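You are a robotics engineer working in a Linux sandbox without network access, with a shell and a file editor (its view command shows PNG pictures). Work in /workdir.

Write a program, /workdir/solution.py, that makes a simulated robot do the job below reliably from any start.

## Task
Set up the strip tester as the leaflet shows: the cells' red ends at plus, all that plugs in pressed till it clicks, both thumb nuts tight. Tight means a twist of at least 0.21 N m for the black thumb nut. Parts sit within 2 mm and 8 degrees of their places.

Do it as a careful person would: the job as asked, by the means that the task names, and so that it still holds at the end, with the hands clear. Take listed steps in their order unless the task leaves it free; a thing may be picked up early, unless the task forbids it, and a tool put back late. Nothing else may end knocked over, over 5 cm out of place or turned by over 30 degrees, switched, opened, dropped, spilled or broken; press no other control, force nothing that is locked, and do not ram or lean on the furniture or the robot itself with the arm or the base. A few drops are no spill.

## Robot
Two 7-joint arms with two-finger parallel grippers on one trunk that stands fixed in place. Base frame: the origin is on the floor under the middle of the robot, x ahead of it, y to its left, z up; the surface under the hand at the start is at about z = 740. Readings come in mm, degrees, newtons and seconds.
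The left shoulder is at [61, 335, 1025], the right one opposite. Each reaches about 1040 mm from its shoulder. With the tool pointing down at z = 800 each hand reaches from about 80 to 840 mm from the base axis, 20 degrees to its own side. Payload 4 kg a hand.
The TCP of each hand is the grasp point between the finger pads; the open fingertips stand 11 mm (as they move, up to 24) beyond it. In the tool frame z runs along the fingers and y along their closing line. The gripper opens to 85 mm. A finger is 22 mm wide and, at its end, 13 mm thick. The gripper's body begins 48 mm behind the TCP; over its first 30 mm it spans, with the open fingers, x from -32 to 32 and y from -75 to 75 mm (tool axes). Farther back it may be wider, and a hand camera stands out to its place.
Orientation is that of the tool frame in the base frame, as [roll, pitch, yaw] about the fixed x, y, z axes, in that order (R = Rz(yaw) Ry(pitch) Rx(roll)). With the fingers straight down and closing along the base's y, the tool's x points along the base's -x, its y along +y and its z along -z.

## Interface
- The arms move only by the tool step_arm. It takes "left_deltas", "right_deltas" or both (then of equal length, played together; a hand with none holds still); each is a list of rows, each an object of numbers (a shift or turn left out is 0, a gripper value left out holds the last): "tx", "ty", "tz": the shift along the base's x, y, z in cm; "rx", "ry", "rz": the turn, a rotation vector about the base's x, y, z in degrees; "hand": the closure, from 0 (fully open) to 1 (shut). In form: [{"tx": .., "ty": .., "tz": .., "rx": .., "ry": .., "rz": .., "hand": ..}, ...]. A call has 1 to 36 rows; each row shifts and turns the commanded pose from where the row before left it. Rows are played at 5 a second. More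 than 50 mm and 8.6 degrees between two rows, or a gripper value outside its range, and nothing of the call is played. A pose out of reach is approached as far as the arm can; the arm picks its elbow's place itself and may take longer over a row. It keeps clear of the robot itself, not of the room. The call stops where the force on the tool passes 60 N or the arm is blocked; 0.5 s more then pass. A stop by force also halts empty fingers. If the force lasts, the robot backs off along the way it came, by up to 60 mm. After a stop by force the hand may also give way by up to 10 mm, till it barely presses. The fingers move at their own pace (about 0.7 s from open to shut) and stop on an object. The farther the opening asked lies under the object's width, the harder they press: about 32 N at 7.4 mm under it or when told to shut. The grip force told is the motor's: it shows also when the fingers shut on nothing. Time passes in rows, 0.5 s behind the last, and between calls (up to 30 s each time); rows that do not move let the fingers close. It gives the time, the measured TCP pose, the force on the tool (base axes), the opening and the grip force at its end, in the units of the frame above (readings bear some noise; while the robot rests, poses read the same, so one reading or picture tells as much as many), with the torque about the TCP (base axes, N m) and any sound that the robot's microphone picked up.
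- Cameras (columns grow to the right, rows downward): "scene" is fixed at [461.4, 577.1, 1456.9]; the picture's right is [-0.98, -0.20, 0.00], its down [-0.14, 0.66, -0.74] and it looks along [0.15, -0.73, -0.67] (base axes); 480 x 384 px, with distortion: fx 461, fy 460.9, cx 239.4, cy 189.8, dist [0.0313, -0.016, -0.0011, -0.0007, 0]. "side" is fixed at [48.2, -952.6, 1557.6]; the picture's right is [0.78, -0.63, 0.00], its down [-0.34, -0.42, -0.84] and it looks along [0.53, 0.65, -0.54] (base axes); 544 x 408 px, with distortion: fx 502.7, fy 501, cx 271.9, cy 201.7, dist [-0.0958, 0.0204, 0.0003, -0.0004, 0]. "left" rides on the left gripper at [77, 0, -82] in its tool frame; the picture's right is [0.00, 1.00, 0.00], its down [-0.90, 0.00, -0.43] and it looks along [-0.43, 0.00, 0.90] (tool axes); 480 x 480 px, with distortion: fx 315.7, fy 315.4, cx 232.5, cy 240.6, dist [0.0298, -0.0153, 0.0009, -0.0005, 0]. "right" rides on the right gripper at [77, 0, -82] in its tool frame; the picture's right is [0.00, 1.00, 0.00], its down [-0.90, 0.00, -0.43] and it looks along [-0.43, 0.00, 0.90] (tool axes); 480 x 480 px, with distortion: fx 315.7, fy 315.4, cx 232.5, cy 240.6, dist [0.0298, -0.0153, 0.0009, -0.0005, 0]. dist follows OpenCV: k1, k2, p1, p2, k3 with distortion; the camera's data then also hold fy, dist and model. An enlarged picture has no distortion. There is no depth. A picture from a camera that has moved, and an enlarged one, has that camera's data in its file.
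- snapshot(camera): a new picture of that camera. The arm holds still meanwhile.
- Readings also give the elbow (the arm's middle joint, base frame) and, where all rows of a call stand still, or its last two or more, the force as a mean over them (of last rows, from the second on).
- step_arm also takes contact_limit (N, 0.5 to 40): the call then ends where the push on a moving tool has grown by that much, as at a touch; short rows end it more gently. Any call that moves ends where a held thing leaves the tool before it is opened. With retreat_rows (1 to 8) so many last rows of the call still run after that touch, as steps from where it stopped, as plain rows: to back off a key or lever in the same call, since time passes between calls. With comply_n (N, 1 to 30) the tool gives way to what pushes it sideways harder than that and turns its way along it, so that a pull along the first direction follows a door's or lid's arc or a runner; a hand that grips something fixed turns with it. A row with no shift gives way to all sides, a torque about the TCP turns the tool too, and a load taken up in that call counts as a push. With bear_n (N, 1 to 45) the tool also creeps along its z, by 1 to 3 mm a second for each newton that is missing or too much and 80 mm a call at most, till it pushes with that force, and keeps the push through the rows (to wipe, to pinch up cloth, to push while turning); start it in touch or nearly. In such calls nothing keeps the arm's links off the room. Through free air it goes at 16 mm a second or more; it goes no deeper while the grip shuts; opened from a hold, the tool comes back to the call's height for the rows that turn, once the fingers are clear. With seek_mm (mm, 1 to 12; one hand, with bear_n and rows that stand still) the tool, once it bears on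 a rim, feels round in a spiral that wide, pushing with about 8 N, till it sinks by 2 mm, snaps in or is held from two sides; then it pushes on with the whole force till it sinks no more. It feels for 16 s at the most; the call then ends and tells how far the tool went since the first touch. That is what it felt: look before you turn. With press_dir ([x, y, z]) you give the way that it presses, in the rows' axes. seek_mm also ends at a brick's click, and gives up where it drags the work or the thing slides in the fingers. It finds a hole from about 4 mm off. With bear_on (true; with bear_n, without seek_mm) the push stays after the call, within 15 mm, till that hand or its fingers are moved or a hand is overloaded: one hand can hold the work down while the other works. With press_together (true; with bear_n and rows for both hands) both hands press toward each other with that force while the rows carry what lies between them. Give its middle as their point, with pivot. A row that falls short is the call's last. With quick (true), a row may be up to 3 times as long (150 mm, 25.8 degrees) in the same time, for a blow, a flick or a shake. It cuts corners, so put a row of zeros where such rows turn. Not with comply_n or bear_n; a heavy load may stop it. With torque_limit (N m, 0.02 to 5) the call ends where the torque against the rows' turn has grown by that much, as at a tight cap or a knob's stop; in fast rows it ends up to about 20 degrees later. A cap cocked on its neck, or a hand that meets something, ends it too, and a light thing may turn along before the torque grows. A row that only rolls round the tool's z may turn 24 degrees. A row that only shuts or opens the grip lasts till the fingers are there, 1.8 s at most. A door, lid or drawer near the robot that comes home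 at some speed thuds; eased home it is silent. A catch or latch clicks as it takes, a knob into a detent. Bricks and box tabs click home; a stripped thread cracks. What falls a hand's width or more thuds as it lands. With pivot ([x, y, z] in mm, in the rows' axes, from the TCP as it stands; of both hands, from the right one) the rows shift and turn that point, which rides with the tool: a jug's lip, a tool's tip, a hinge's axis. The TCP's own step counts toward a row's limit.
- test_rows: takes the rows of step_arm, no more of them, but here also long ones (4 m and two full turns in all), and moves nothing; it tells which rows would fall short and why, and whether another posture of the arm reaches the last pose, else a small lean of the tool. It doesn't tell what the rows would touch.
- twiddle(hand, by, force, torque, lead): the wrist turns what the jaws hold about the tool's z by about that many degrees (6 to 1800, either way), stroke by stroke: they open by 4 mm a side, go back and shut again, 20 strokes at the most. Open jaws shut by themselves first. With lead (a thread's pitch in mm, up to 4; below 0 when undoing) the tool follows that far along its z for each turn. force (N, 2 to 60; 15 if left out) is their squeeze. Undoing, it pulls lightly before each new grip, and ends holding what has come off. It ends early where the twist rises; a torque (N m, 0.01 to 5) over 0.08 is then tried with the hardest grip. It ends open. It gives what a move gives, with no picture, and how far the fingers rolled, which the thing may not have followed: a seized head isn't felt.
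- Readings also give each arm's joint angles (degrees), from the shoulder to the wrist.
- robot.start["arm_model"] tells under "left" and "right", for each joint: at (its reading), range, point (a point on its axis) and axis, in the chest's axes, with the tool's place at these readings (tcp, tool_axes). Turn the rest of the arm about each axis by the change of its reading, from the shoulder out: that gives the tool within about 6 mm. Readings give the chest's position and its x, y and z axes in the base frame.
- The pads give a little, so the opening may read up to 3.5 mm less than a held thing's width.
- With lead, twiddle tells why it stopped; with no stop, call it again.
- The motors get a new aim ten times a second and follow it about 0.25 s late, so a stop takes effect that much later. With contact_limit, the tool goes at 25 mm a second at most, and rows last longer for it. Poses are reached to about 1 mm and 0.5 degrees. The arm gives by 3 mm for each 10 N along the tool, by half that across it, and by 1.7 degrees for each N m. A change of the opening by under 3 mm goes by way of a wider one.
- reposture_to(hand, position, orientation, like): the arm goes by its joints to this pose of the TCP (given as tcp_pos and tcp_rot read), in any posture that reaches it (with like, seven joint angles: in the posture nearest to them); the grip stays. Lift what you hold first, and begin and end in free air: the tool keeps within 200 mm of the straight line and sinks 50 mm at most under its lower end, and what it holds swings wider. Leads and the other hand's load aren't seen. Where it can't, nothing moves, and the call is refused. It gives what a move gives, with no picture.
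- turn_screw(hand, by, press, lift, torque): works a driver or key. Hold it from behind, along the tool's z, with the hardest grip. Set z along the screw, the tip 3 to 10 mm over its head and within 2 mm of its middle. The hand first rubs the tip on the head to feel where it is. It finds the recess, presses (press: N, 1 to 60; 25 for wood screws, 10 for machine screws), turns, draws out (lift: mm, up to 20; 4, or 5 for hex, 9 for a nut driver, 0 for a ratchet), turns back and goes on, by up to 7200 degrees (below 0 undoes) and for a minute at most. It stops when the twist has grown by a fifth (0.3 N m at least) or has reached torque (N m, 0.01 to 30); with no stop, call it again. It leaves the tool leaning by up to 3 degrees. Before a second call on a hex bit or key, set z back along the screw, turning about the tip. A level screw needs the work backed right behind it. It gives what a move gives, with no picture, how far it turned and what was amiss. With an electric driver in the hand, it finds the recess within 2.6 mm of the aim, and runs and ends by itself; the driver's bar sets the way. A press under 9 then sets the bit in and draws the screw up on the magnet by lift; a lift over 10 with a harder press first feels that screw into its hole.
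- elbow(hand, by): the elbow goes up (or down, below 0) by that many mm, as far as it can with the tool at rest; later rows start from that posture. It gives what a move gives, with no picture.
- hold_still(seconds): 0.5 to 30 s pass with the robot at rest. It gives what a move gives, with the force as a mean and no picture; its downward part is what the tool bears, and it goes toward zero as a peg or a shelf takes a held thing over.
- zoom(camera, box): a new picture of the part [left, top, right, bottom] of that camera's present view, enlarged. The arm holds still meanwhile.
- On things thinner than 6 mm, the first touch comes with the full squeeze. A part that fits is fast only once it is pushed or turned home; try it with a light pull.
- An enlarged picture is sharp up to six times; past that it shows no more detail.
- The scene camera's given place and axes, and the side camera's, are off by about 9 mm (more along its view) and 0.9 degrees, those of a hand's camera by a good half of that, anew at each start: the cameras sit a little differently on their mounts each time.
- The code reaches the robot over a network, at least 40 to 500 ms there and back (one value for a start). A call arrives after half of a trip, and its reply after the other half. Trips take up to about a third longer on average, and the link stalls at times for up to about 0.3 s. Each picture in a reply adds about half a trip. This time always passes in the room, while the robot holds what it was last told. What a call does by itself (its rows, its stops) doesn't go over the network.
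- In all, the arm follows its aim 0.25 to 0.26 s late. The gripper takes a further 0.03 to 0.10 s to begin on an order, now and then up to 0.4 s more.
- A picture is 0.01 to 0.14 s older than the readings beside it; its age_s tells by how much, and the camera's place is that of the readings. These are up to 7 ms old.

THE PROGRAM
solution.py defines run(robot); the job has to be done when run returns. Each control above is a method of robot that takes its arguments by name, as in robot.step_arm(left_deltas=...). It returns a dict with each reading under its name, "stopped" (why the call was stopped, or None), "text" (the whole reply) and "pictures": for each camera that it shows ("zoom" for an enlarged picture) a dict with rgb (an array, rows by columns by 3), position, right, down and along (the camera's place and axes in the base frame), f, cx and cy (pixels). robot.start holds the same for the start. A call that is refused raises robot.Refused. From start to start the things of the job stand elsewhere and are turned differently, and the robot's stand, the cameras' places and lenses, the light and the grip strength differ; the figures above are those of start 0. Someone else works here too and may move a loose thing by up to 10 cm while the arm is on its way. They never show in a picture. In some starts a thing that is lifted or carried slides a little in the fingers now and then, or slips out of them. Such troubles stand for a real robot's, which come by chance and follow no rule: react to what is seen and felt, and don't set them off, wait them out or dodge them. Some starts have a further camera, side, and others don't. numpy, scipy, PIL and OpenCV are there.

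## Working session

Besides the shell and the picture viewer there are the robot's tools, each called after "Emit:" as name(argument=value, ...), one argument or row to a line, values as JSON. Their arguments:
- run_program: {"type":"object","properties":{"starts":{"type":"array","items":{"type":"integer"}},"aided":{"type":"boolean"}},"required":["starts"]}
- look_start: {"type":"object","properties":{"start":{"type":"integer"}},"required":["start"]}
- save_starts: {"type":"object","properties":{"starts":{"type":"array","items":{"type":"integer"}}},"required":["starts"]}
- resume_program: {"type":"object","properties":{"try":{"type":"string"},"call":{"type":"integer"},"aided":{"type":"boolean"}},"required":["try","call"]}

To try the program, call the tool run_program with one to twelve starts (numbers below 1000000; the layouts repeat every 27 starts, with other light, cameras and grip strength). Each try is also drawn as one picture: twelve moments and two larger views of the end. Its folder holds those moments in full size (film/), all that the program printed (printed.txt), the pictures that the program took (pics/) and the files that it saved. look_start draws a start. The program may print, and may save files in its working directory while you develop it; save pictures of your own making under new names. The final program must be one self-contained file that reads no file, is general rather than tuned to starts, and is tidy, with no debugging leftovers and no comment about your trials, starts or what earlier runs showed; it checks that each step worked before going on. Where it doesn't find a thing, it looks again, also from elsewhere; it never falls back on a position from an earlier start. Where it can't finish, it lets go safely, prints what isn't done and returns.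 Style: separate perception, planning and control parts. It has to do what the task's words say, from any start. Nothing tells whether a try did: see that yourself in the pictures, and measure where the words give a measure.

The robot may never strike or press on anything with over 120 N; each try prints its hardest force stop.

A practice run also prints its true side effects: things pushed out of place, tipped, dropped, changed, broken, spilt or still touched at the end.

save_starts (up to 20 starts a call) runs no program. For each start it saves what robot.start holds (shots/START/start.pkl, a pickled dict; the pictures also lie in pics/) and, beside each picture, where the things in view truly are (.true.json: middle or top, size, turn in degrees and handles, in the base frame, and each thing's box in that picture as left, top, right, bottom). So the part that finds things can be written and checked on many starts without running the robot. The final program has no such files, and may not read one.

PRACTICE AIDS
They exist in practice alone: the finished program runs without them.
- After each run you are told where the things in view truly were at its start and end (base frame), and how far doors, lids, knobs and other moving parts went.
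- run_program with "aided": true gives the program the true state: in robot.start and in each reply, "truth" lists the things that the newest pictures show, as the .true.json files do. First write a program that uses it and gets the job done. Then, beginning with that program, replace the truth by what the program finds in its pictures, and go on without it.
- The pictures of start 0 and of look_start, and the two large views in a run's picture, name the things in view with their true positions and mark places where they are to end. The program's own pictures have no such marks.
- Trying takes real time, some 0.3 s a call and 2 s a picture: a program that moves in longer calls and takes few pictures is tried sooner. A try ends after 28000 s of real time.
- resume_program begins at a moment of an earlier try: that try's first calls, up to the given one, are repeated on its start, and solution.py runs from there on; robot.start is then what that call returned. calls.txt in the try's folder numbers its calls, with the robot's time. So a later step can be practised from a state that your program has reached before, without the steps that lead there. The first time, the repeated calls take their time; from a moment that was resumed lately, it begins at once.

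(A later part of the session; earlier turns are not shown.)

```bash
cd /workdir && cat src/p8_plan.py
```

```text
# ======================================================================================
# Planning: grasps and moves
# ======================================================================================

BLOCKED = 60.0
REGRASP = 5.0
STEEPEST_LEAN = 63.0
STROKE_STEP = 8


class Relief:
    """The heights of everything on the bench, for telling how much room the hand has."""

    RADII = np.array([0, 1, 2, 3, 5, 7, 10, 14, 20, 30])
    GAPS, GAP_COSTS = [-9, -4, 0, 1, 2, 3, 5, 7, 10, 14], [45, 22, 9, 6, 3, 1.6, 0.7, 0.35, 0.15, 0]

    def __init__(self, bench, without=None, sleeved=()):
        """without is a thing to leave out; so are the posts inside the sleeved poses."""
        self.bench = bench
        things = [thing for thing in bench.fixed + bench.loose if thing is not without]
        heights = np.maximum(bench.heights(things), bench.clutter)
        for pose in sleeved:
            cv2.circle(heights, tuple(map(int, bench.cells(pose.p)[::-1])), 7, DECK, -1)
        fragile = grown(bench.heights([thing for thing in bench.fitted if thing.kind.clicks and thing is not without]), 1)
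        self.layers = [np.maximum(heights, fragile) + 0.3]
        for inner, outer in zip(self.RADII[:-2], self.RADII[1:-1]):
            self.layers.append(grown(self.layers[-1], outer, inner) + np.float32(0.7 * (outer - inner)))

    def crowding(self, tools, points, pads):
        """The cost of each tool pose for how near it brings the hand to the table and to things."""
        def cost(world):
            height, cells = world[..., 2], self.bench.cells(world)
            pose, point = np.nonzero(height < self.layers[-1][cells])
            near = cells[0][pose, point], cells[1][pose, point]
            room = self.RADII[sum(height[pose, point] >= layer[near] for layer in self.layers)]
            each = np.interp(room - pads[point], self.GAPS, self.GAP_COSTS)
            each[room == 0] = BLOCKED
            worst = np.zeros(len(world))
            np.maximum.at(worst, pose, each)
            over_table = (height - 0.4 * pads).min(1) - TABLE
            return (0.004 * np.bincount(pose, each, len(world)) + worst
                    + np.interp(over_table, [0.5, 0.9, 1.5, 2.5, 4], [9 * BLOCKED, 4, 1.2, 0.4, 0]))

        return tools.measure(points, cost)

    def shortfall(self, tools, points, margin=20):
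        """How far tool poses must rise for the points that ride with them to pass everything by a margin."""
        def rise(world):
            return (np.maximum(layer[self.bench.cells(world)], TABLE + 0.7 * margin) - world[..., 2]).max(-1)

        layer = self.layers[np.searchsorted(self.RADII, margin)]
        return tools.measure(points, rise) if tools.p.ndim > 1 else rise(tools.apply(points))


class Grasps:
    """Ways to hold a part: tool poses in the part's frame, with the widths held and costs for a poor hold."""

    def __init__(self, poses, widths, costs):
        self.poses, self.widths, self.costs = poses, np.asarray(widths, float), np.asarray(costs, float)

    def __getitem__(self, index):
        return Grasps(self.poses[index], self.widths[index], self.costs[index])


def pinch_grasps(kind, pinch):
    """The grasps on one pair of faces, without those that the part's symmetry repeats."""
    middle, half = (pinch.low + pinch.high) / 2, (pinch.high - pinch.low) / 2
    closing, along = np.eye(3)[pinch.axis], np.eye(3)[1 - pinch.axis]
    width, length, height = 2 * half @ closing, half @ along, half[2]
    face = np.array([middle + u * along + v * UP for u in np.linspace(-length, length, int(1.5 * length) + 1)
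                     for v in np.linspace(-height, height, int(1.5 * height) + 1)])
    turned, poses = [], []
    for angle, sign in itertools.product(np.radians(np.arange(0, 360, 10)), (1, -1)):
        inward = np.sin(angle) * along - np.cos(angle) * UP
        R = np.c_[np.cross(sign * closing, inward), sign * closing, inward]
        if any(np.abs(alike - R).max((1, 2)).min() < 1e-3 for alike in turned):
            continue
        turned.append(kind.turns.R @ R)
        depth = height * abs(np.cos(angle)) + min(length, PAD_HALF_WIDTH + 2) * abs(np.sin(angle))
        for slide in pinch.slides:
            past = (slide - np.clip(slide, -length, length)) * np.sin(angle)
            poses += [Pose(middle + slide * along + (tip - past - fingertip(width)) * inward, R)
                      for tip in np.linspace(-0.5 * depth, depth + 6, 11)]
    poses = Pose.stack(poses)

    def contact(on_pad):
        """The moment and area of the touch. A round side must lie well within the pads, or it is squeezed out."""
        short = fingertip(width) - on_pad[..., 2]
        within = np.minimum(np.minimum(short, 34 - short), PAD_HALF_WIDTH - np.abs(on_pad[..., 0]))
        touch = np.clip((within - 1.5 * (min(length, height) < 1)) / 3, 0, 1) + 1e-9
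        return np.c_[touch @ face, touch.sum(1)]

    moment, area = np.hsplit(poses.inverse().measure(face, contact), [3])
    centre, hold = moment / area, np.minimum(area[:, 0] / (0.75 * area.max()), 1)
    lopsided = np.abs((centre - kind.shape.centre) @ along) / (5 + 0.45 * length)
    points, pads = hand_points(round(width + 2))
    near = np.flatnonzero(points[:, 2] > -95)[::3]
    usable = hold > 0.18
    room = poses[usable].measure(points[near], lambda placed: (kind.shape.distance(placed) - 0.5 * pads[near]).min(1))
    usable[usable] = room > 0
    return Grasps(poses, np.full(len(hold), width), 4 * (1 - hold) ** 3 + lopsided ** 2)[usable]


@functools.lru_cache(maxsize=None)
def grasps_of(kind):
    sets = [pinch_grasps(kind, pinch) for pinch in kind.pinches]
    poses = Pose(np.vstack([grasps.poses.p for grasps in sets]), np.vstack([grasps.poses.R for grasps in sets]))
    return Grasps(poses, np.hstack([grasps.widths for grasps in sets]), np.hstack([grasps.costs for grasps in sets]))


def with_crowding(base, tools, widths, relief, keeps):
    """Costs of tool poses that hold these widths, with their crowding added.

    The hand is checked ever more finely, and each time only so many poses are kept in each column.
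    """
    costs = base.copy()
    for stride, kept in zip((23, 5, 1), keeps):
        for width in np.unique(widths):
            chosen = np.isfinite(costs) & (widths == width)
            points, pads = hand_points(round(width + 6), round(width))
            costs[chosen] = base[chosen] + relief.crowding(tools[chosen], points[::stride], pads[::stride])
        costs[(costs > base + 2 * BLOCKED) | (costs.argsort(0).argsort(0) >= kept)] = np.inf
    return costs


def stances(arm, kind, pose, grasps, relief, fitting=False, rough=False):
    """For each grasp, the cost and tool pose of the arm's best way to hold a part that has this pose.

    fitting is true where the pose is the part's place on the tester. rough checks fewer points of the hand.
    """
    tools = (pose @ kind.turns)[:, None] @ grasps.poses[None]
    costs = np.full(tools.p.shape[:2], np.inf)
    index = np.nonzero(tools.R[..., 2, 2] < -np.cos(np.radians(STEEPEST_LEAN)))
    if len(index[0]):
        rise, centre = kind.lead + 4 if fitting else 10, pose.apply(kind.shape.centre)
        pivot = np.r_[centre[:2], pose.apply(kind.shape.corners)[:, 2].min()] if fitting else centre
        raised, tipped = arm.eased(tools[index].raised(rise), pivot + rise * UP)
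        tool = raised.raised(-rise)
        cost = (arm.strain(raised) + np.where(tipped < (9 if fitting else 12), (tipped / (2 if fitting else 3)) ** 2, np.inf)
                + (angle_between(tool.R[..., 2], -UP) / 45) ** 2 + np.abs(arm.posture(tool)[2] - arm.joints[6]) / 700)
        tools.p[index], tools.R[index], costs[index] = tool.p, tool.R, cost
        costs = with_crowding(costs, tools, grasps.widths, relief, (8, 2) if rough else (12, 3, 1))
    best = costs.argmin(0), np.arange(costs.shape[1])
    return costs[best], tools[best]


class Move:
    """One carry: the arm, the part, the tool pose and width to take it with, and where it goes.

    Without a goal the part is only fetched to some free spot, however it comes to sit in the fingers.
    """

    def __init__(self, cost, arm, part, pick, width, goal=None, fitting=False):
        self.cost, self.arm, self.part, self.pick, self.width = cost, arm, part, pick, width
        self.goal, self.fitting = goal, fitting


def cheapest(moves):
    return min((move for move in moves if move and np.isfinite(move.cost)), key=lambda move: move.cost, default=None)


def direct_move(bench, arms, parts, goals, busy, fitting=True):
    """The cheapest move that takes one of the parts straight to one of the goals, or None. busy is the arm at work."""
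    kind, moves = parts[0].kind, []
    relief = Relief(bench, parts[0] if len(parts) == 1 else None, goals * (fitting and kind is SLEEVE))
    grasps = grasps_of(kind)
    puts = {arm: np.array([stances(arm, kind, goal, grasps, relief, fitting)[0] for goal in goals]) + grasps.costs
            for arm in arms}
    for part in parts:
        relief = Relief(bench, part)
        for arm, put in puts.items():
            useful = np.flatnonzero(put.min(0) < min(put.min() + 20, 3 * BLOCKED))
            if len(useful):
                costs, picks = stances(arm, kind, part.pose, grasps[useful], relief)
                costs = costs + put[:, useful] + 0.6 * (arm is not busy)
                goal, best = np.unravel_index(costs.argmin(), costs.shape)
                width = grasps.widths[useful[best]]
                moves.append(Move(costs[goal, best], arm, part, picks[best], width, goals[goal], fitting))
    return cheapest(moves)


def loose_holds(part, R):
    """The holds that a tool, turned so, can take on a part, whether or not they are on two faces.

    Gives rows of the TCP's place from the part's middle in the tool's axes, the width, and a cost for a poor hold.
    """
    shape, local = part.kind.shape, Pose(part.centre, R).inverse() @ part.pose
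    corners = local.apply(shape.corners)
    xs = np.arange(corners[:, 0].min() - 17, corners[:, 0].max() + 18)
    zs = np.arange(corners[:, 2].min(), corners[:, 2].max() + 5)[:42]
    x, z = np.meshgrid(xs, zs, indexing="ij")
    windows = np.arange(11, len(xs) - 11, 4)[:, None] + np.arange(-11, 12)

    def bulge(sign):
        """How far the part stands out toward one pad, over each window that the pad may cover."""
        laid = Pose([0, 0, 500], turn([90 * sign, 0, 0])) @ local
        return np.max([solid.top(laid, x, -sign * z) for solid in shape.solids[:3]], 0)[windows] - 500

    def stops(side):
        """Where a pad comes to rest at each window and depth; and where it would if it were 2 and 4 mm smaller all round."""
        return [np.maximum.accumulate(side[:, k:23 - k].max(1), 1)[:, 4 - k:len(zs) - k] for k in (0, 2, 4)]

    sides = [bulge(1), bulge(-1)]
    (high, *higher), (low, *lower) = map(stops, sides)
    width = high + low
    slope, taper = width - higher[0] - lower[0], np.minimum(width - higher[1] - lower[1], 8)
    sampled = (np.arange(width.shape[1]) % 2 == 0) | (zs[4:] <= zs[0] + 14)
    i, j = np.nonzero((width > 4) & (width < 70) & (slope < 2.2) & sampled)
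    covered = zs <= zs[4 + j, None, None]
    touch = [covered & (side[i] > outer[i, j, None, None] - 1) for side, outer in zip(sides, (high, low))]
    one, other = (np.c_[(mask.sum(2) * xs[windows[i]]).sum(1), 0 * i, mask.sum(1) @ zs] / mask.sum((1, 2))[:, None]
                  for mask in touch)
    lever = (one + other) / 2 @ np.cross(R[2], [0, 1, 0]) / (10 + 0.4 * shape.radius)
    cost = slope[i, j] ** 2 + taper[i, j] / 4 + 2 * lever ** 2 + 5 * ((one - other) ** 2).sum(1) / width[i, j] ** 2
    # The middle of each touch should lie well within the pad, most of all where the face goes on beyond the fingertip.
    for mask, spot in zip(touch, (one, other)):
        margin = np.where(mask[np.arange(len(j)), :, 4 + j].any(1), 5, 1.8)
        cost += np.maximum(margin - zs[4 + j] + spot[:, 2], 0) ** 2
        cost += np.maximum(np.abs(spot[:, 0] - xs[windows[i, 11]]) - 4, 0) ** 2 / 2
    return np.c_[xs[windows[i, 11]], (high - low)[i, j] / 2, zs[4 + j] - fingertip(width[i, j]), width[i, j], cost]


def fetching_move(bench, arms, part, busy):
    """The cheapest way to get hold of a part anyhow, so as to fetch it out of a tight place; or None."""
    longest = part.pose.R[:, np.ptp(part.kind.body, axis=0).argmax()]
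    turns = about_z(np.degrees(np.arctan2(longest[1], longest[0]))) @ attitudes(15, (6, 15, 30, 45, 58))
    holds = [loose_holds(part, R) for R in turns]
    R, holds = np.repeat(turns, list(map(len, holds)), 0), np.vstack(holds)
    tools, widths = Pose(part.centre, R) @ Pose(holds[:, :3]), 2 * np.ceil(holds[:, 3] / 2)
    relief, leaning, moves = Relief(bench, part), (angle_between(R[:, :, 2], -UP) / 45) ** 2, []
    for arm in arms:
        costs = holds[:, 4] + arm.strain(tools.raised(10)) + leaning + 0.6 * (arm is not busy)
        costs = with_crowding(costs, tools, widths, relief, (3000, 300, 1))
        moves.append(Move(costs.min() + 2 * REGRASP, arm, part, tools[costs.argmin()], widths[costs.argmin()]))
    return cheapest(moves)


def rest_poses(bench, part, rests):
    """Poses in which a part could be put down: the given ones, turned all round, on the roomiest spots among the things."""
    kind, things = part.kind, [thing for thing in bench.fixed + bench.loose if thing is not part]
    free = np.maximum(bench.heights(things), bench.clutter) == 0
    within = np.zeros(bench.SIZE, np.uint8)
    cv2.fillConvexPoly(within, cv2.convexHull(np.stack(bench.cells(bench.extent)[::-1], 1)), 1)
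    room = np.minimum(cv2.distanceTransform(free.astype(np.uint8), cv2.DIST_L2, 3),
                      cv2.distanceTransform(within, cv2.DIST_L2, 3) * 2 + 15 * within)
    spots = 5 * np.argwhere(room[::5, ::5] > 12) + bench.corner
    poses, alike = [], []
    for rest, heading in itertools.product(rests, range(0, 360, 30)):
        pose = Pose(R=about_z(heading)) @ rest
        if len(spots) and not any(np.abs(R - pose.R).max((1, 2)).min() < 1e-3 for R in alike):
            alike.append(pose.R @ kind.turns.R)
            tops = Part(kind, pose).tops
            footprint = np.vstack([pose.apply(kind.body), tops[(tops[:, 2] > 0) & (tops[:, :2] % 8 == 0).all(1)]])
            space = room[bench.cells(spots[:, None] + footprint[:, :2])].min(1)
            merit = np.minimum(space, 40) - 0.04 * np.linalg.norm(spots - bench.tester.pose.apply([-170, 0, 0])[:2], axis=1)
            merit[space < 6] = -np.inf
            for _ in range(3):
                if np.isfinite(merit.max()):
                    poses.append(pose.shifted([*spots[merit.argmax()], 0]))
                    merit[np.linalg.norm(spots - spots[merit.argmax()], axis=1) < 110] = -np.inf
    return poses


def seat_poses(bench, part):
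    """Poses in which a part could be put back on its holder, if no other part is in the way there."""
    poses = [holder.pose @ seat for holder in bench.fixtures for seat in SEATS.get((part.kind, holder.kind), [])]
    taken = grown(bench.heights([other for other in bench.loose if other is not part]), 3) > TABLE + 10
    return [pose for pose in poses if not taken[bench.cells(Part(part.kind, pose).tops)].any()]


def spare_stance(bench, arm, held):
    """The best tool pose for putting down what the hand holds, in the attitude that it has; or None."""
    relief, part = Relief(bench), Part(held.kind, arm.pose @ held.pose)
    tips = arm.pose.apply(hand_points(round(arm.opening))[0])[:, 2].min()
    rest = held.kind.resting(turn_vector(part.pose.R), max(part.corners[:, 2].min() - tips + 3, 0))
    tools = [pose @ held.pose.inverse() for pose in rest_poses(bench, part, [rest])]
    tools += [tool.swung(about_z(angle), tool.apply(held.centre)) for tool in tools for angle in (90, 180, 270)
              if angle == 180 or held.kind.shape.radius < 30]
    if not tools:
        return None
    tools = Pose.stack(tools)
    costs = arm.strain(tools.raised(20)) + relief.crowding(tools, *bulk([arm.opening, arm.opening + 12]))
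    costs += np.linalg.norm(tools.p - arm.pose.p, axis=1) / 200 + np.linalg.norm(tools.R - arm.pose.R, axis=(1, 2)) / 2
    return tools[costs.argmin()] if costs.min() < BLOCKED else None


def staged_move(bench, arms, part, goals, busy):
    """The first move of the cheapest way to a goal on which the part is put down and taken anew, or None."""
    kind, relief = part.kind, Relief(bench, part, goals * (part.kind is SLEEVE))
    tumbled = (part.pose @ kind.turns).tilt.min() > 45
    rests = rest_poses(bench, part, [kind.upright] + kind.tumbles * int(tumbled)) + seat_poses(bench, part)
    if not rests:
        return None
    grasps = grasps_of(kind)[::2]

    def holds(pose, **options):
        return np.concatenate([stances(arm, kind, pose, grasps, relief, **options)[0] + grasps.costs / 2 for arm in arms])

    between = np.array([holds(rest, rough=True) for rest in rests])
    onward = (between + np.min([holds(goal, fitting=True) for goal in goals], axis=0)).min(1) + REGRASP
    onward = np.minimum(onward, (between + (between + onward[:, None]).min(0)).min(1) + REGRASP)
    costs, moves = (between + holds(part.pose)).min(1) + onward, []
    for index in np.argsort(costs)[:2]:
        move = np.isfinite(costs[index]) and direct_move(bench, arms, [part], [rests[index]], busy, False)
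        if move:
            move.cost += onward[index]
            moves.append(move)
    return cheapest(moves)


def cramped(bench, arms, part):
    """Whether there is no good way to take a part by two of its faces where it lies."""
    grasps, relief = grasps_of(part.kind), Relief(bench, part)
    return min((stances(arm, part.kind, part.pose, grasps, relief)[0] + grasps.costs).min() for arm in arms) > 6


def best_move(bench, arms, parts, goals, busy, direct=True):
    """The next move toward getting one of the parts to one of the goals, or None. Unless direct, it ends on the table."""
    move = direct_move(bench, arms, parts, goals, busy) if direct else None
    if not move or move.cost > 10:
        move = cheapest([move, *[staged_move(bench, arms, part, goals, busy) for part in parts[:2]]])
    if not move or move.cost > 3 * REGRASP:
        move = cheapest([move, *[fetching_move(bench, arms, part, busy) for part in parts[:2] if cramped(bench, arms, part)]])
    return move
```

```bash
cd /workdir && cat src/p6_parts.py src/p1_geometry.py
```

```text
# ======================================================================================
# Perception: parts that lie flat
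# ======================================================================================

# Scores from which a part may be there, from which close views settle it, and from which one view does.
FOUND, SURE, PLAIN = 0.3, 0.57, 0.7


def white_balance(views, tester):
    """Take the colour of the tester's deck as white for each hand's camera."""
    bare = tester.apply(level_grid(np.arange(-22, 12, 4), np.arange(-125, 126, 10), 0).reshape(-1, 3))
    for arm in dict.fromkeys(view.arm for view in views):
        samples = [v.sample(v.rgb, v.project(bare))[v.shows(bare)] for v in views if v.arm is arm]
        arm.white = np.median(np.vstack(samples), 0).astype(np.float32)


def edge_field(colours):
    """For each pixel its edge's strength, up to 1, times the cosine and sine of twice its angle from the rows' axis."""
    channels = cv2.transform(colours, np.float32([[1 / 3, 1 / 3, 1 / 3], [1, -1, 0], [0.5, 0.5, -1]]))
    dx, dy = cv2.Sobel(channels, -1, 0, 1, scale=0.25), cv2.Sobel(channels, -1, 1, 0, scale=0.25)
    xx, yy, xy = (cv2.transform(p, np.ones((1, 3), np.float32)) for p in (dx * dx, dy * dy, dx * dy))
    contrast = np.sqrt(xx + yy) / (channels[..., 0] + 0.25) + 1e-6
    strength = contrast / (contrast + 0.06) * (contrast / cv2.dilate(contrast, np.ones((3, 3))))
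    return np.dstack([xx - yy, 2 * xy]) * (strength / (xx + yy + 1e-9))[..., None]


class Levels:
    """Edges and colours of several views, laid over each other on level planes.

    Only what really lies at a plane's height comes out sharp on it.
    """

    BINS = 8

    def __init__(self, views, centre, half, cell=1.5):
        self.cell = cell
        self.xs, self.ys = (c + np.arange(-int(h / cell), int(h / cell) + 1) * cell for c, h in zip(centre, half))
        self.base = TABLE + 15
        self.flat = [self.flatten(view) for view in views]
        self.cache = {}

    def flatten(self, view):
        """The view's eye; and its edge directions, colours and cover on the part of the base plane that it shows."""
        grid = level_grid(self.xs, self.ys, self.base)
        pixels, eye = view.project(grid), view.pose.p
        cover = view.sample(view.clear, pixels, cv2.INTER_NEAREST) * (angle_between(grid - eye, -UP) < 56)
        cover = cv2.erode(cover.astype(np.float32), np.ones((5, 5)))
        blur = 0.45 * self.cell * view.focal[0] / (eye[2] - self.base)
        colours = view.sample(cv2.GaussianBlur(view.colours, (0, 0), blur), pixels)
        image = np.dstack([edge_field(colours), colours, np.ones_like(cover)]) * cover[..., None]
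        left, top, width, height = cv2.boundingRect(cover.astype(np.uint8))
        return eye, (top, left), (4000 * image[top:top + height + 1, left:left + width + 1]).astype(np.int16)

    def remember(self, key, make):
        if key not in self.cache:
            self.cache[key] = make()
        return self.cache[key]

    def plane(self, z):
        """The views' mean edge directions and colours at a height."""
        def make():
            total = np.zeros((len(self.xs), len(self.ys), 6), np.float32)
            for eye, corner, image in self.flat:
                zoom = (eye[2] - self.base) / (eye[2] - z)
                row, column = (eye[:2] - [self.xs[0], self.ys[0]]) / self.cell * (1 - zoom) - corner
                total += cv2.warpAffine(image, np.array([[zoom, 0, column], [0, zoom, row]]), total.shape[1::-1],
                                        flags=cv2.INTER_LINEAR | cv2.WARP_INVERSE_MAP)
            return np.float16(total[..., :2] / (total[..., 5:] + 1200)), np.float16(total[..., 2:5] / (total[..., 5:] + 4))
        return [np.float32(image) for image in self.remember(z, make)]

    def edges(self, z, direction):
        """How strongly an edge runs near each cell, across the direction of that bin, from 0 to 100."""
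        def make():
            angle = 2 * np.pi * direction / self.BINS
            response = self.plane(z)[0] @ np.float32([np.cos(angle), np.sin(angle)])
            return (100 * (response + cv2.dilate(response, np.ones((3, 3)))) / 2).astype(np.int8)
        return self.remember((z, direction), make)

    def tint(self, z, tint):
        """How well the colours near each cell fit a tint, from 0 to 100."""
        def make():
            field, colours = self.plane(z)
            likeness = tint.likeness(cv2.blur(colours, (3, 3)))
            if tint.printed:
                likeness *= np.minimum(cv2.blur(np.linalg.norm(field, axis=2), (9, 9)) / tint.printed, 1) ** 2
            return (100 * likeness).astype(np.int8)
        return self.remember((z, tint), make)

    def mean(self, maps, points):
        """For every cell, the mean of the maps at the points' offsets from it, from 0 to 1."""
        total = np.zeros((len(self.xs), len(self.ys)), np.int16)
        for image, shift in zip(maps, np.round(points[:, :2] / self.cell).astype(int)):
            target, source = (tuple(slice(max(-k, 0), max(n - max(k, 0), 0)) for k, n in zip(way, total.shape))
                              for way in (shift, -shift))
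            total[target] += image[source]
        return total * np.float32(0.01 / len(points))

    def match(self, kind, pose, index):
        """How well a part in this pose fits when its middle is moved over each cell; index picks its edges."""
        def level(point):
            return 3 * round(point[2] / 3)

        score = 1.0
        for group in index:
            points, along = pose.apply(kind.shape.points[group]), kind.shape.tangents[group] @ pose.R.T
            bins = np.round(np.arctan2(along[:, 0], -along[:, 1]) / np.pi * self.BINS).astype(int) % self.BINS
            score = score * np.maximum(self.mean([self.edges(level(p), b) for p, b in zip(points, bins)], points), 0)
        score = np.sqrt(score)
        for tint, points, shown in kind.swatches(pose.local(pose.p + 3000 * UP)):
            if shown.any():
                points = pose.apply(points[shown])
                score *= 0.1 + 0.9 * self.mean([self.tint(level(p), tint) for p in points], points)
        return score

    def candidates(self, kind, rests, count):
        """The likeliest poses of such a part, as (score, pose)."""
        shape, poses = kind.shape, []
        best, which = np.zeros((2, len(self.xs), len(self.ys)), np.float32)
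        for rest in rests:
            index = shape.visible_edges(rest.local(rest.apply(shape.centre) + 3000 * UP))[0]
            along = np.abs(shape.tangents[index] @ rest.R.T)
            groups = [index[(along.argmax(1) == axis) & (along[:, 2] < 0.6)] for axis in (0, 1)]
            groups = [group[np.linspace(0, len(group) - 1, 20).astype(int)] for group in groups]
            alike = [Pose(R=rest.R @ R @ rest.R.T) for R in kind.turns.R]
            period = min([p.heading % 360 for p in alike if p.tilt < 1 and abs(p.heading) > 1] + [360])
            for heading in np.linspace(0, period, int(period / min(15, 280 / shape.radius) + 0.9), endpoint=False):
                poses.append(Pose(R=about_z(heading)) @ rest)
                score = self.match(kind, poses[-1], groups)
                np.copyto(which, len(poses) - 1, where=score > best)
                np.maximum(best, score, out=best)
        apart = np.ones((int(max(12, shape.radius / 3) / self.cell) | 1,) * 2)
        peaks = np.argwhere((best == cv2.dilate(best, apart)) & (best > 0.12))
        peaks = peaks[np.argsort(-best[tuple(peaks.T)])[:count]]
        return [(best[i, j], poses[int(which[i, j])].shifted([self.xs[i], self.ys[j], 0])) for i, j in peaks]


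class Part:
    """A thing of some kind, with its pose in the base frame.

    examined tells that it was seen closely from several sides, and slack that it has yet to be pressed or tightened.
    """

    def __init__(self, kind, pose, score=1.0):
        self.kind, self.pose, self.score = kind, pose, score
        self.examined = self.slack = False

    @property
    def centre(self):
        return self.pose.apply(self.kind.shape.centre)

    @property
    def corners(self):
        return self.pose.apply(self.kind.shape.corners)

    def tops(self):
        """Points on its upper surface, one over each whole millimetre of x and y."""
        points = []
        for solid in self.kind.shape.solids:
            corners = self.pose.apply(solid.corners)
            x, y = np.meshgrid(*[np.arange(int(c.min()) - 2, c.max() + 2) for c in corners.T[:2]])
            points.append(np.c_[x.ravel(), y.ravel(), solid.top(self.pose, x, y).ravel()])
        return np.vstack(points).astype(np.float32)

    @property
    def placed(self):
        return self.kind.shape, self.pose

    def sits_at(self, place, distance, angle):
        """Whether it is within a distance and an angle of a pose, or of one that is alike."""
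        turned = min(Pose(R=R).gap(Pose(R=place.R))[1] for R in self.pose.R @ self.kind.turns.R)
        is_round = len(self.kind.turns.p) > 4
        return np.linalg.norm(self.centre - place.apply(self.kind.shape.centre)) < distance and turned < angle + 8 * is_round

    def overlaps(self, other):
        if np.linalg.norm(self.centre - other.centre) > self.kind.shape.radius + other.kind.shape.radius:
            return False
        return any(a.kind.shape.distance(a.pose.local(b.pose.apply(b.kind.core))).min() < -1.5
                   for a, b in ((self, other), (other, self)))


def views_of(part, views, most=6):
    """The views that show most of a part from not too far aside."""
    corners = part.pose.apply(part.kind.core)
    ranked = [(view.shows(corners).mean() * unit(view.pose.p - part.centre)[2], view) for view in views]
    return [view for merit, view in sorted(ranked, key=lambda pair: -pair[0])[:most] if merit > 0.35]


def colour_fit(part, views):
    """How well the pictures show the part's colours where it should be, from 0 to 1."""
    likeness = [[0.0]] + [[1.0] for _ in part.kind.tints[1:]]
    for view in views:
        smooth = view.remember("smooth", lambda: cv2.blur(view.rgb, (3, 3)))
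        for samples, (tint, points, shown) in zip(likeness, part.kind.swatches(part.pose.local(view.pose.p))):
            points = part.pose.apply(points[shown])
            samples.extend(tint.likeness(view.sample(smooth, view.project(points))[view.shows(points)] / view.arm.white))
    return np.prod([np.mean(samples[len(samples) > 3:]) for samples in likeness])


def refit(part, views, blockers, spread, reaches, axes=np.eye(3)):
    """The part as the views show it near its supposed pose, scored by its edges and colours."""
    shape = part.kind.shape
    part = Part(part.kind, fit_pose(shape, part.pose, views, spread, reaches, axes, blockers))
    part.score = edge_support(shape, part.pose, views, blockers, 0.7)[0] * (0.3 + 0.7 * colour_fit(part, views))
    return part


def settle(part, views, blockers):
    """Refine a rough pose from several views and score it. A part that lies nearly flat is laid flat."""
    kind, views = part.kind, views_of(part, views)
    if len(views) < 2:
        return Part(kind, part.pose, 0.0)
    propped = kind.perches or not laid_flat(kind, part.pose)
    free = [4, 4, 4, 8, 8, 8] if propped else [3, 3, 1, 2, 2, 8]
    pose = fit_pose(kind.shape, part.pose, views, free, (4, 3, 2, 1.5) if propped else (2, 1.5), blockers=blockers)
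    flat = laid_flat(kind, pose)
    return refit(Part(kind, flat or pose), views, blockers, [2, 2, 0, 0, 0, 4] if flat else free, (1.2, 1))


def laid_flat(kind, pose):
    """The nearest pose in which the part rests level on the table, or None if it is not close to one."""
    centre = pose.apply(kind.shape.centre)
    for rest in [kind.upright, *kind.tumbles]:
        ups = (kind.turns.R @ rest.R[2]) @ pose.R.T
        up = ups[ups[:, 2].argmax()]
        lift = rest.apply(kind.shape.centre)[2] - centre[2]
        if abs(lift) < 2.0 and np.radians(angle_between(up, UP)) * kind.shape.radius < 2.0:
            return pose.swung(turn_between(up, UP), centre).raised(lift)
    return None


class Held(Part):
    """A part between the pads, with its pose in the tool's frame and the width that is held, by default that of two faces."""

    def __init__(self, kind, pose, score=1.0, width=None):
        alike = pose @ kind.turns
        self.pinch = max(kind.pinches, key=lambda pinch: np.abs(alike.R[:, 1, pinch.axis]).max())
        self.width = width or (self.pinch.high - self.pinch.low)[self.pinch.axis]
        super().__init__(kind, alike[np.round(np.abs(alike.R[:, 1, self.pinch.axis]), 4).argmax()], score)

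    def squared(self):
        """The same, once the pads have squared and centred it."""
        axis, middle = self.pose.R[:, self.pinch.axis], self.pose.apply((self.pinch.low + self.pinch.high) / 2)
        square = self.pose.swung(turn_between(axis, [0, np.sign(axis[1]), 0]), middle)
        return Held(self.kind, square.shifted([0, -middle[1], 0]))


def find_parts(views, centre, half, wanted, known):
    """Look in a region for the wanted numbers of upright parts, by kind, apart from the known things."""
    levels, found = Levels(views, centre, half), []
    blockers = [thing.placed for thing in known if thing.kind is TESTER]
    for kind, count in wanted.items():
        rough = levels.candidates(kind, [kind.upright, *kind.perches], 40)
        rough = [(score, pose) for score, pose in rough if not any(map(Part(kind, pose).overlaps, known))][:count + 3]
        found += [settle(Part(kind, pose), views, blockers) for score, pose in rough
                  if score > 0.55 * rough[min(count, len(rough)) - 1][0]]
    parts = []
    for part in sorted(found, key=lambda p: -p.score):
        room = sum(p.kind is part.kind for p in parts) < wanted[part.kind]
        if room and part.score > FOUND and not any(part.overlaps(other) for other in parts + known):
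            parts.append(part)
    return parts
# ======================================================================================
# Geometry
# ======================================================================================

UP = np.array([0.0, 0.0, 1.0])


def unit(v):
    v = np.asarray(v, float)
    return v / np.maximum(np.linalg.norm(v, axis=-1, keepdims=True), 1e-12)


def turn(vector):
    """Rotation matrix of a rotation vector in degrees."""
    return cv2.Rodrigues(np.radians(np.asarray(vector, float)).reshape(3, 1))[0]


def turn_vector(matrix):
    """Rotation vector, in degrees, of a rotation matrix."""
    return Rotation.from_matrix(matrix).as_rotvec(degrees=True)


def about_z(degrees):
    return turn([0, 0, degrees])


def turn_between(a, b):
    """The shortest rotation that takes direction a to direction b."""
    axis = np.cross(a, b)
    angle = np.degrees(np.arctan2(np.linalg.norm(axis), np.dot(a, b)))
    if np.linalg.norm(axis) < 1e-9:
        axis = np.cross(a, np.eye(3)[np.argmin(np.abs(a))])
    return turn(unit(axis) * angle)


def angle_between(a, b):
    return np.degrees(np.arccos(np.clip((unit(a) * unit(b)).sum(-1), -1, 1)))


def wrap(degrees):
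    return (degrees + 180.0) % 360.0 - 180.0


def spread_out(points, count):
    """So many of the points, chosen to lie far apart."""
    chosen, distance = [], np.linalg.norm(points - points.mean(0), axis=1) + 1e6
    for _ in range(count):
        chosen.append(points[distance.argmax()])
        distance = np.minimum(distance, np.linalg.norm(points - chosen[-1], axis=1))
    return np.array(chosen)


class Pose:
    """A rigid placement, or an array of them: position p and rotation matrix R."""

    def __init__(self, p=(0, 0, 0), R=None):
        self.p = np.array(p, float)
        self.R = np.eye(3) if R is None else np.array(R, float)

    @staticmethod
    def stack(poses):
        return Pose([pose.p for pose in poses], [pose.R for pose in poses])

    def __getitem__(self, index):
        return Pose(self.p[index], self.R[index])

    def __matmul__(self, other):
        return Pose(self.p + (self.R @ other.p[..., None])[..., 0], self.R @ other.R)

    def inverse(self):
        back = np.swapaxes(self.R, -1, -2)
        return Pose(-(back @ self.p[..., None])[..., 0], back)

    def apply(self, points):
        turned = np.asarray(points, float) @ np.swapaxes(self.R, -1, -2)
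        return turned + (self.p[:, None] if self.p.ndim > 1 and turned.ndim > 2 else self.p)

    def measure(self, points, function):
        """For an array of poses, a function of the points as each of them places them; in batches, to spare memory."""
        size = 60000 // len(points) + 1
        batches = [self[first:first + size] for first in range(0, len(self.p), size)]
        return np.concatenate([function(batch.apply(points[None])) for batch in batches] or [[]])

    def local(self, points):
        return (np.asarray(points, float) - self.p) @ self.R

    def shifted(self, by):
        return Pose(self.p + by, self.R)

    def raised(self, by):
        return Pose(self.p + by * UP, self.R)

    def nudged(self, step):
        """Shifted by step[:3] and turned about its own origin by step[3:], in outer axes."""
        return Pose(self.p + step[:3], turn(step[3:6]) @ self.R)

    def swung(self, rotation, point):
        """Turned by a rotation matrix about a point."""
        return Pose(point + (rotation @ (self.p - point)[..., None])[..., 0], rotation @ self.R)

    def gap(self, other):
        """Distance and angle to another pose."""
        return np.linalg.norm(self.p - other.p), np.linalg.norm(turn_vector(self.R @ other.R.T))

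    @property
    def heading(self):
        return np.degrees(np.arctan2(self.R[1, 0], self.R[0, 0]))

    @property
    def tilt(self):
        return angle_between(self.R[..., 2], UP)


class Solid:
    """A convex body, given by its corners."""

    def __init__(self, corners):
        self.corners = np.asarray(corners, float)
        hull = ConvexHull(self.corners)
        planes, face_of = np.unique(np.round(hull.equations, 4) + 0.0, axis=0, return_inverse=True)
        self.normals, self.offsets = planes[:, :3], planes[:, 3]
        self.edges = []
        for i, (triangle, around) in enumerate(zip(hull.simplices, hull.neighbors)):
            for k, j in enumerate(around):
                if i < j and self.normals[face_of[i]] @ self.normals[face_of[j]] < 0.9999:
                    a, b = self.corners[np.delete(triangle, k)]
                    self.edges.append((a, b, self.normals[face_of[i]], self.normals[face_of[j]]))
        self.centre = (self.corners.min(0) + self.corners.max(0)) / 2
        self.radius = np.linalg.norm(self.corners - self.centre, axis=1).max()

    def distance(self, points):
        """Lower bound of the distance of points to the body; negative inside."""
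        return (points @ self.normals.T + self.offsets).max(-1)

    def top(self, pose, x, y):
        """Height of the body's upper surface over the places x, y, when it has this pose; 0 beside it."""
        normals = self.normals @ pose.R.T
        room = pose.p @ normals.T - self.offsets - x[..., None] * normals[:, 0] - y[..., None] * normals[:, 1]
        rising = normals[:, 2] > 0
        heights = (room + 0.4 * np.hypot(*normals[:, :2].T)) / np.where(rising, normals[:, 2] + 1e-9, normals[:, 2] - 1e-9)
        top = heights[..., rising].min(-1)
        return np.where(top >= heights[..., ~rising].max(-1), top, 0.0)

    def hides(self, eye, points, grow=0.0):
        """Whether the lines of sight from eye to points pass through the body."""
        at_eye = self.normals @ eye + self.offsets - grow
        slope = (points - eye) @ self.normals.T
        with np.errstate(divide="ignore", invalid="ignore"):
            crossing = -at_eye / slope
        enter = np.where(slope < 0, crossing, 0.0).max(1)
        leave = np.where(slope > 0, crossing, 1.0).min(1)
        return np.maximum(enter, 0.0) < np.minimum(leave, 1.0)


def box(x, y, z, at=(0, 0)):
    """A box over the ranges x, y, z; a single number is a width about zero."""
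    spans = [(-s / 2, s / 2) if np.isscalar(s) else s for s in (x, y, z)]
    return Solid(np.array(list(itertools.product(*spans))) + [*at, 0])


def lathe(profile, at=(0, 0), sides=32):
    """A body of revolution about an upright axis, from (radius, height) pairs."""
    angles = np.arange(sides) * 2 * np.pi / sides
    return Solid([(at[0] + r * np.cos(a), at[1] + r * np.sin(a), z) for r, z in profile for a in angles])


def cylinder(radius, z, at=(0, 0), sides=32):
    return lathe([(radius, z[0]), (radius, z[1])], at, sides)


def circle(radius, z, at=(0, 0), facing=1.0, sides=24):
    """A round mark on a level face, as a list of edges."""
    angles = np.arange(sides + 1) * 2 * np.pi / sides
    reach = radius / np.cos(np.pi / sides)
    return outline([(at[0] + reach * np.cos(a), at[1] + reach * np.sin(a), z) for a in angles], facing)


def oblong(x, y, z, at):
    """A rectangular mark on a level face, as a list of edges."""
    return outline([(at[0] + a * x / 2, at[1] + b * y / 2, z) for a, b in ((-1, -1), (1, -1), (1, 1), (-1, 1), (-1, -1))])


def outline(points, facing=1.0):
    """A line drawn on a level face, as a list of edges."""
    points = np.asarray(points, float)
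    return [(a, b, facing * UP, facing * UP) for a, b in zip(points[:-1], points[1:])]


class Shape:
    """Solids and surface marks, with sample points along all of their edges."""

    def __init__(self, solids, marks=(), spacing=1.5, creases=True):
        self.solids = list(solids)
        self.corners = np.vstack([s.corners for s in self.solids])
        self.centre = (self.corners.min(0) + self.corners.max(0)) / 2
        self.radius = np.linalg.norm(self.corners - self.centre, axis=1).max()
        rows = []
        for owner, edges in [*enumerate(s.edges for s in self.solids), (-1, marks)]:
            for a, b, one, other in edges:
                count = max(1, int(round(np.linalg.norm(b - a) / spacing)))
                inner = owner < 0 or (creases and one @ other < 0.8)
                for t in (np.arange(count) + 0.5) / count:
                    rows.append([*(a + t * (b - a)), *unit(b - a), *one, *other, inner, owner])
        rows = np.array(rows)
        for k, solid in enumerate(self.solids):
            lifted = rows[:, :3] + 0.05 * UP
            rows = rows[(rows[:, 13] == k) | (rows[:, 13] < 0) | (solid.distance(lifted) > 0.01)]
        self.points, self.tangents, self.one, self.other = (rows[:, k:k + 3] for k in (0, 3, 6, 9))
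        self.inner, self.owner = rows[:, 12] > 0, rows[:, 13].astype(int)

    def distance(self, points):
        return np.min([s.distance(points) for s in self.solids], axis=0)

    def hides(self, eye, points, grow=0.0):
        return np.any([s.hides(eye, points, grow) for s in self.solids], axis=0)

    def visible_edges(self, eye):
        """Indices of the edge samples that an eye sees, and which of them lie on the outline."""
        sight = unit(eye - self.points)
        one, other = (self.one * sight).sum(1), (self.other * sight).sum(1)
        rim = one * other < 0
        seen = np.flatnonzero(rim | (self.inner & (np.minimum(one, other) > 0.15)))
        seen = seen[~self.hides(eye, self.points[seen], -0.1)]
        return seen, rim[seen]
```

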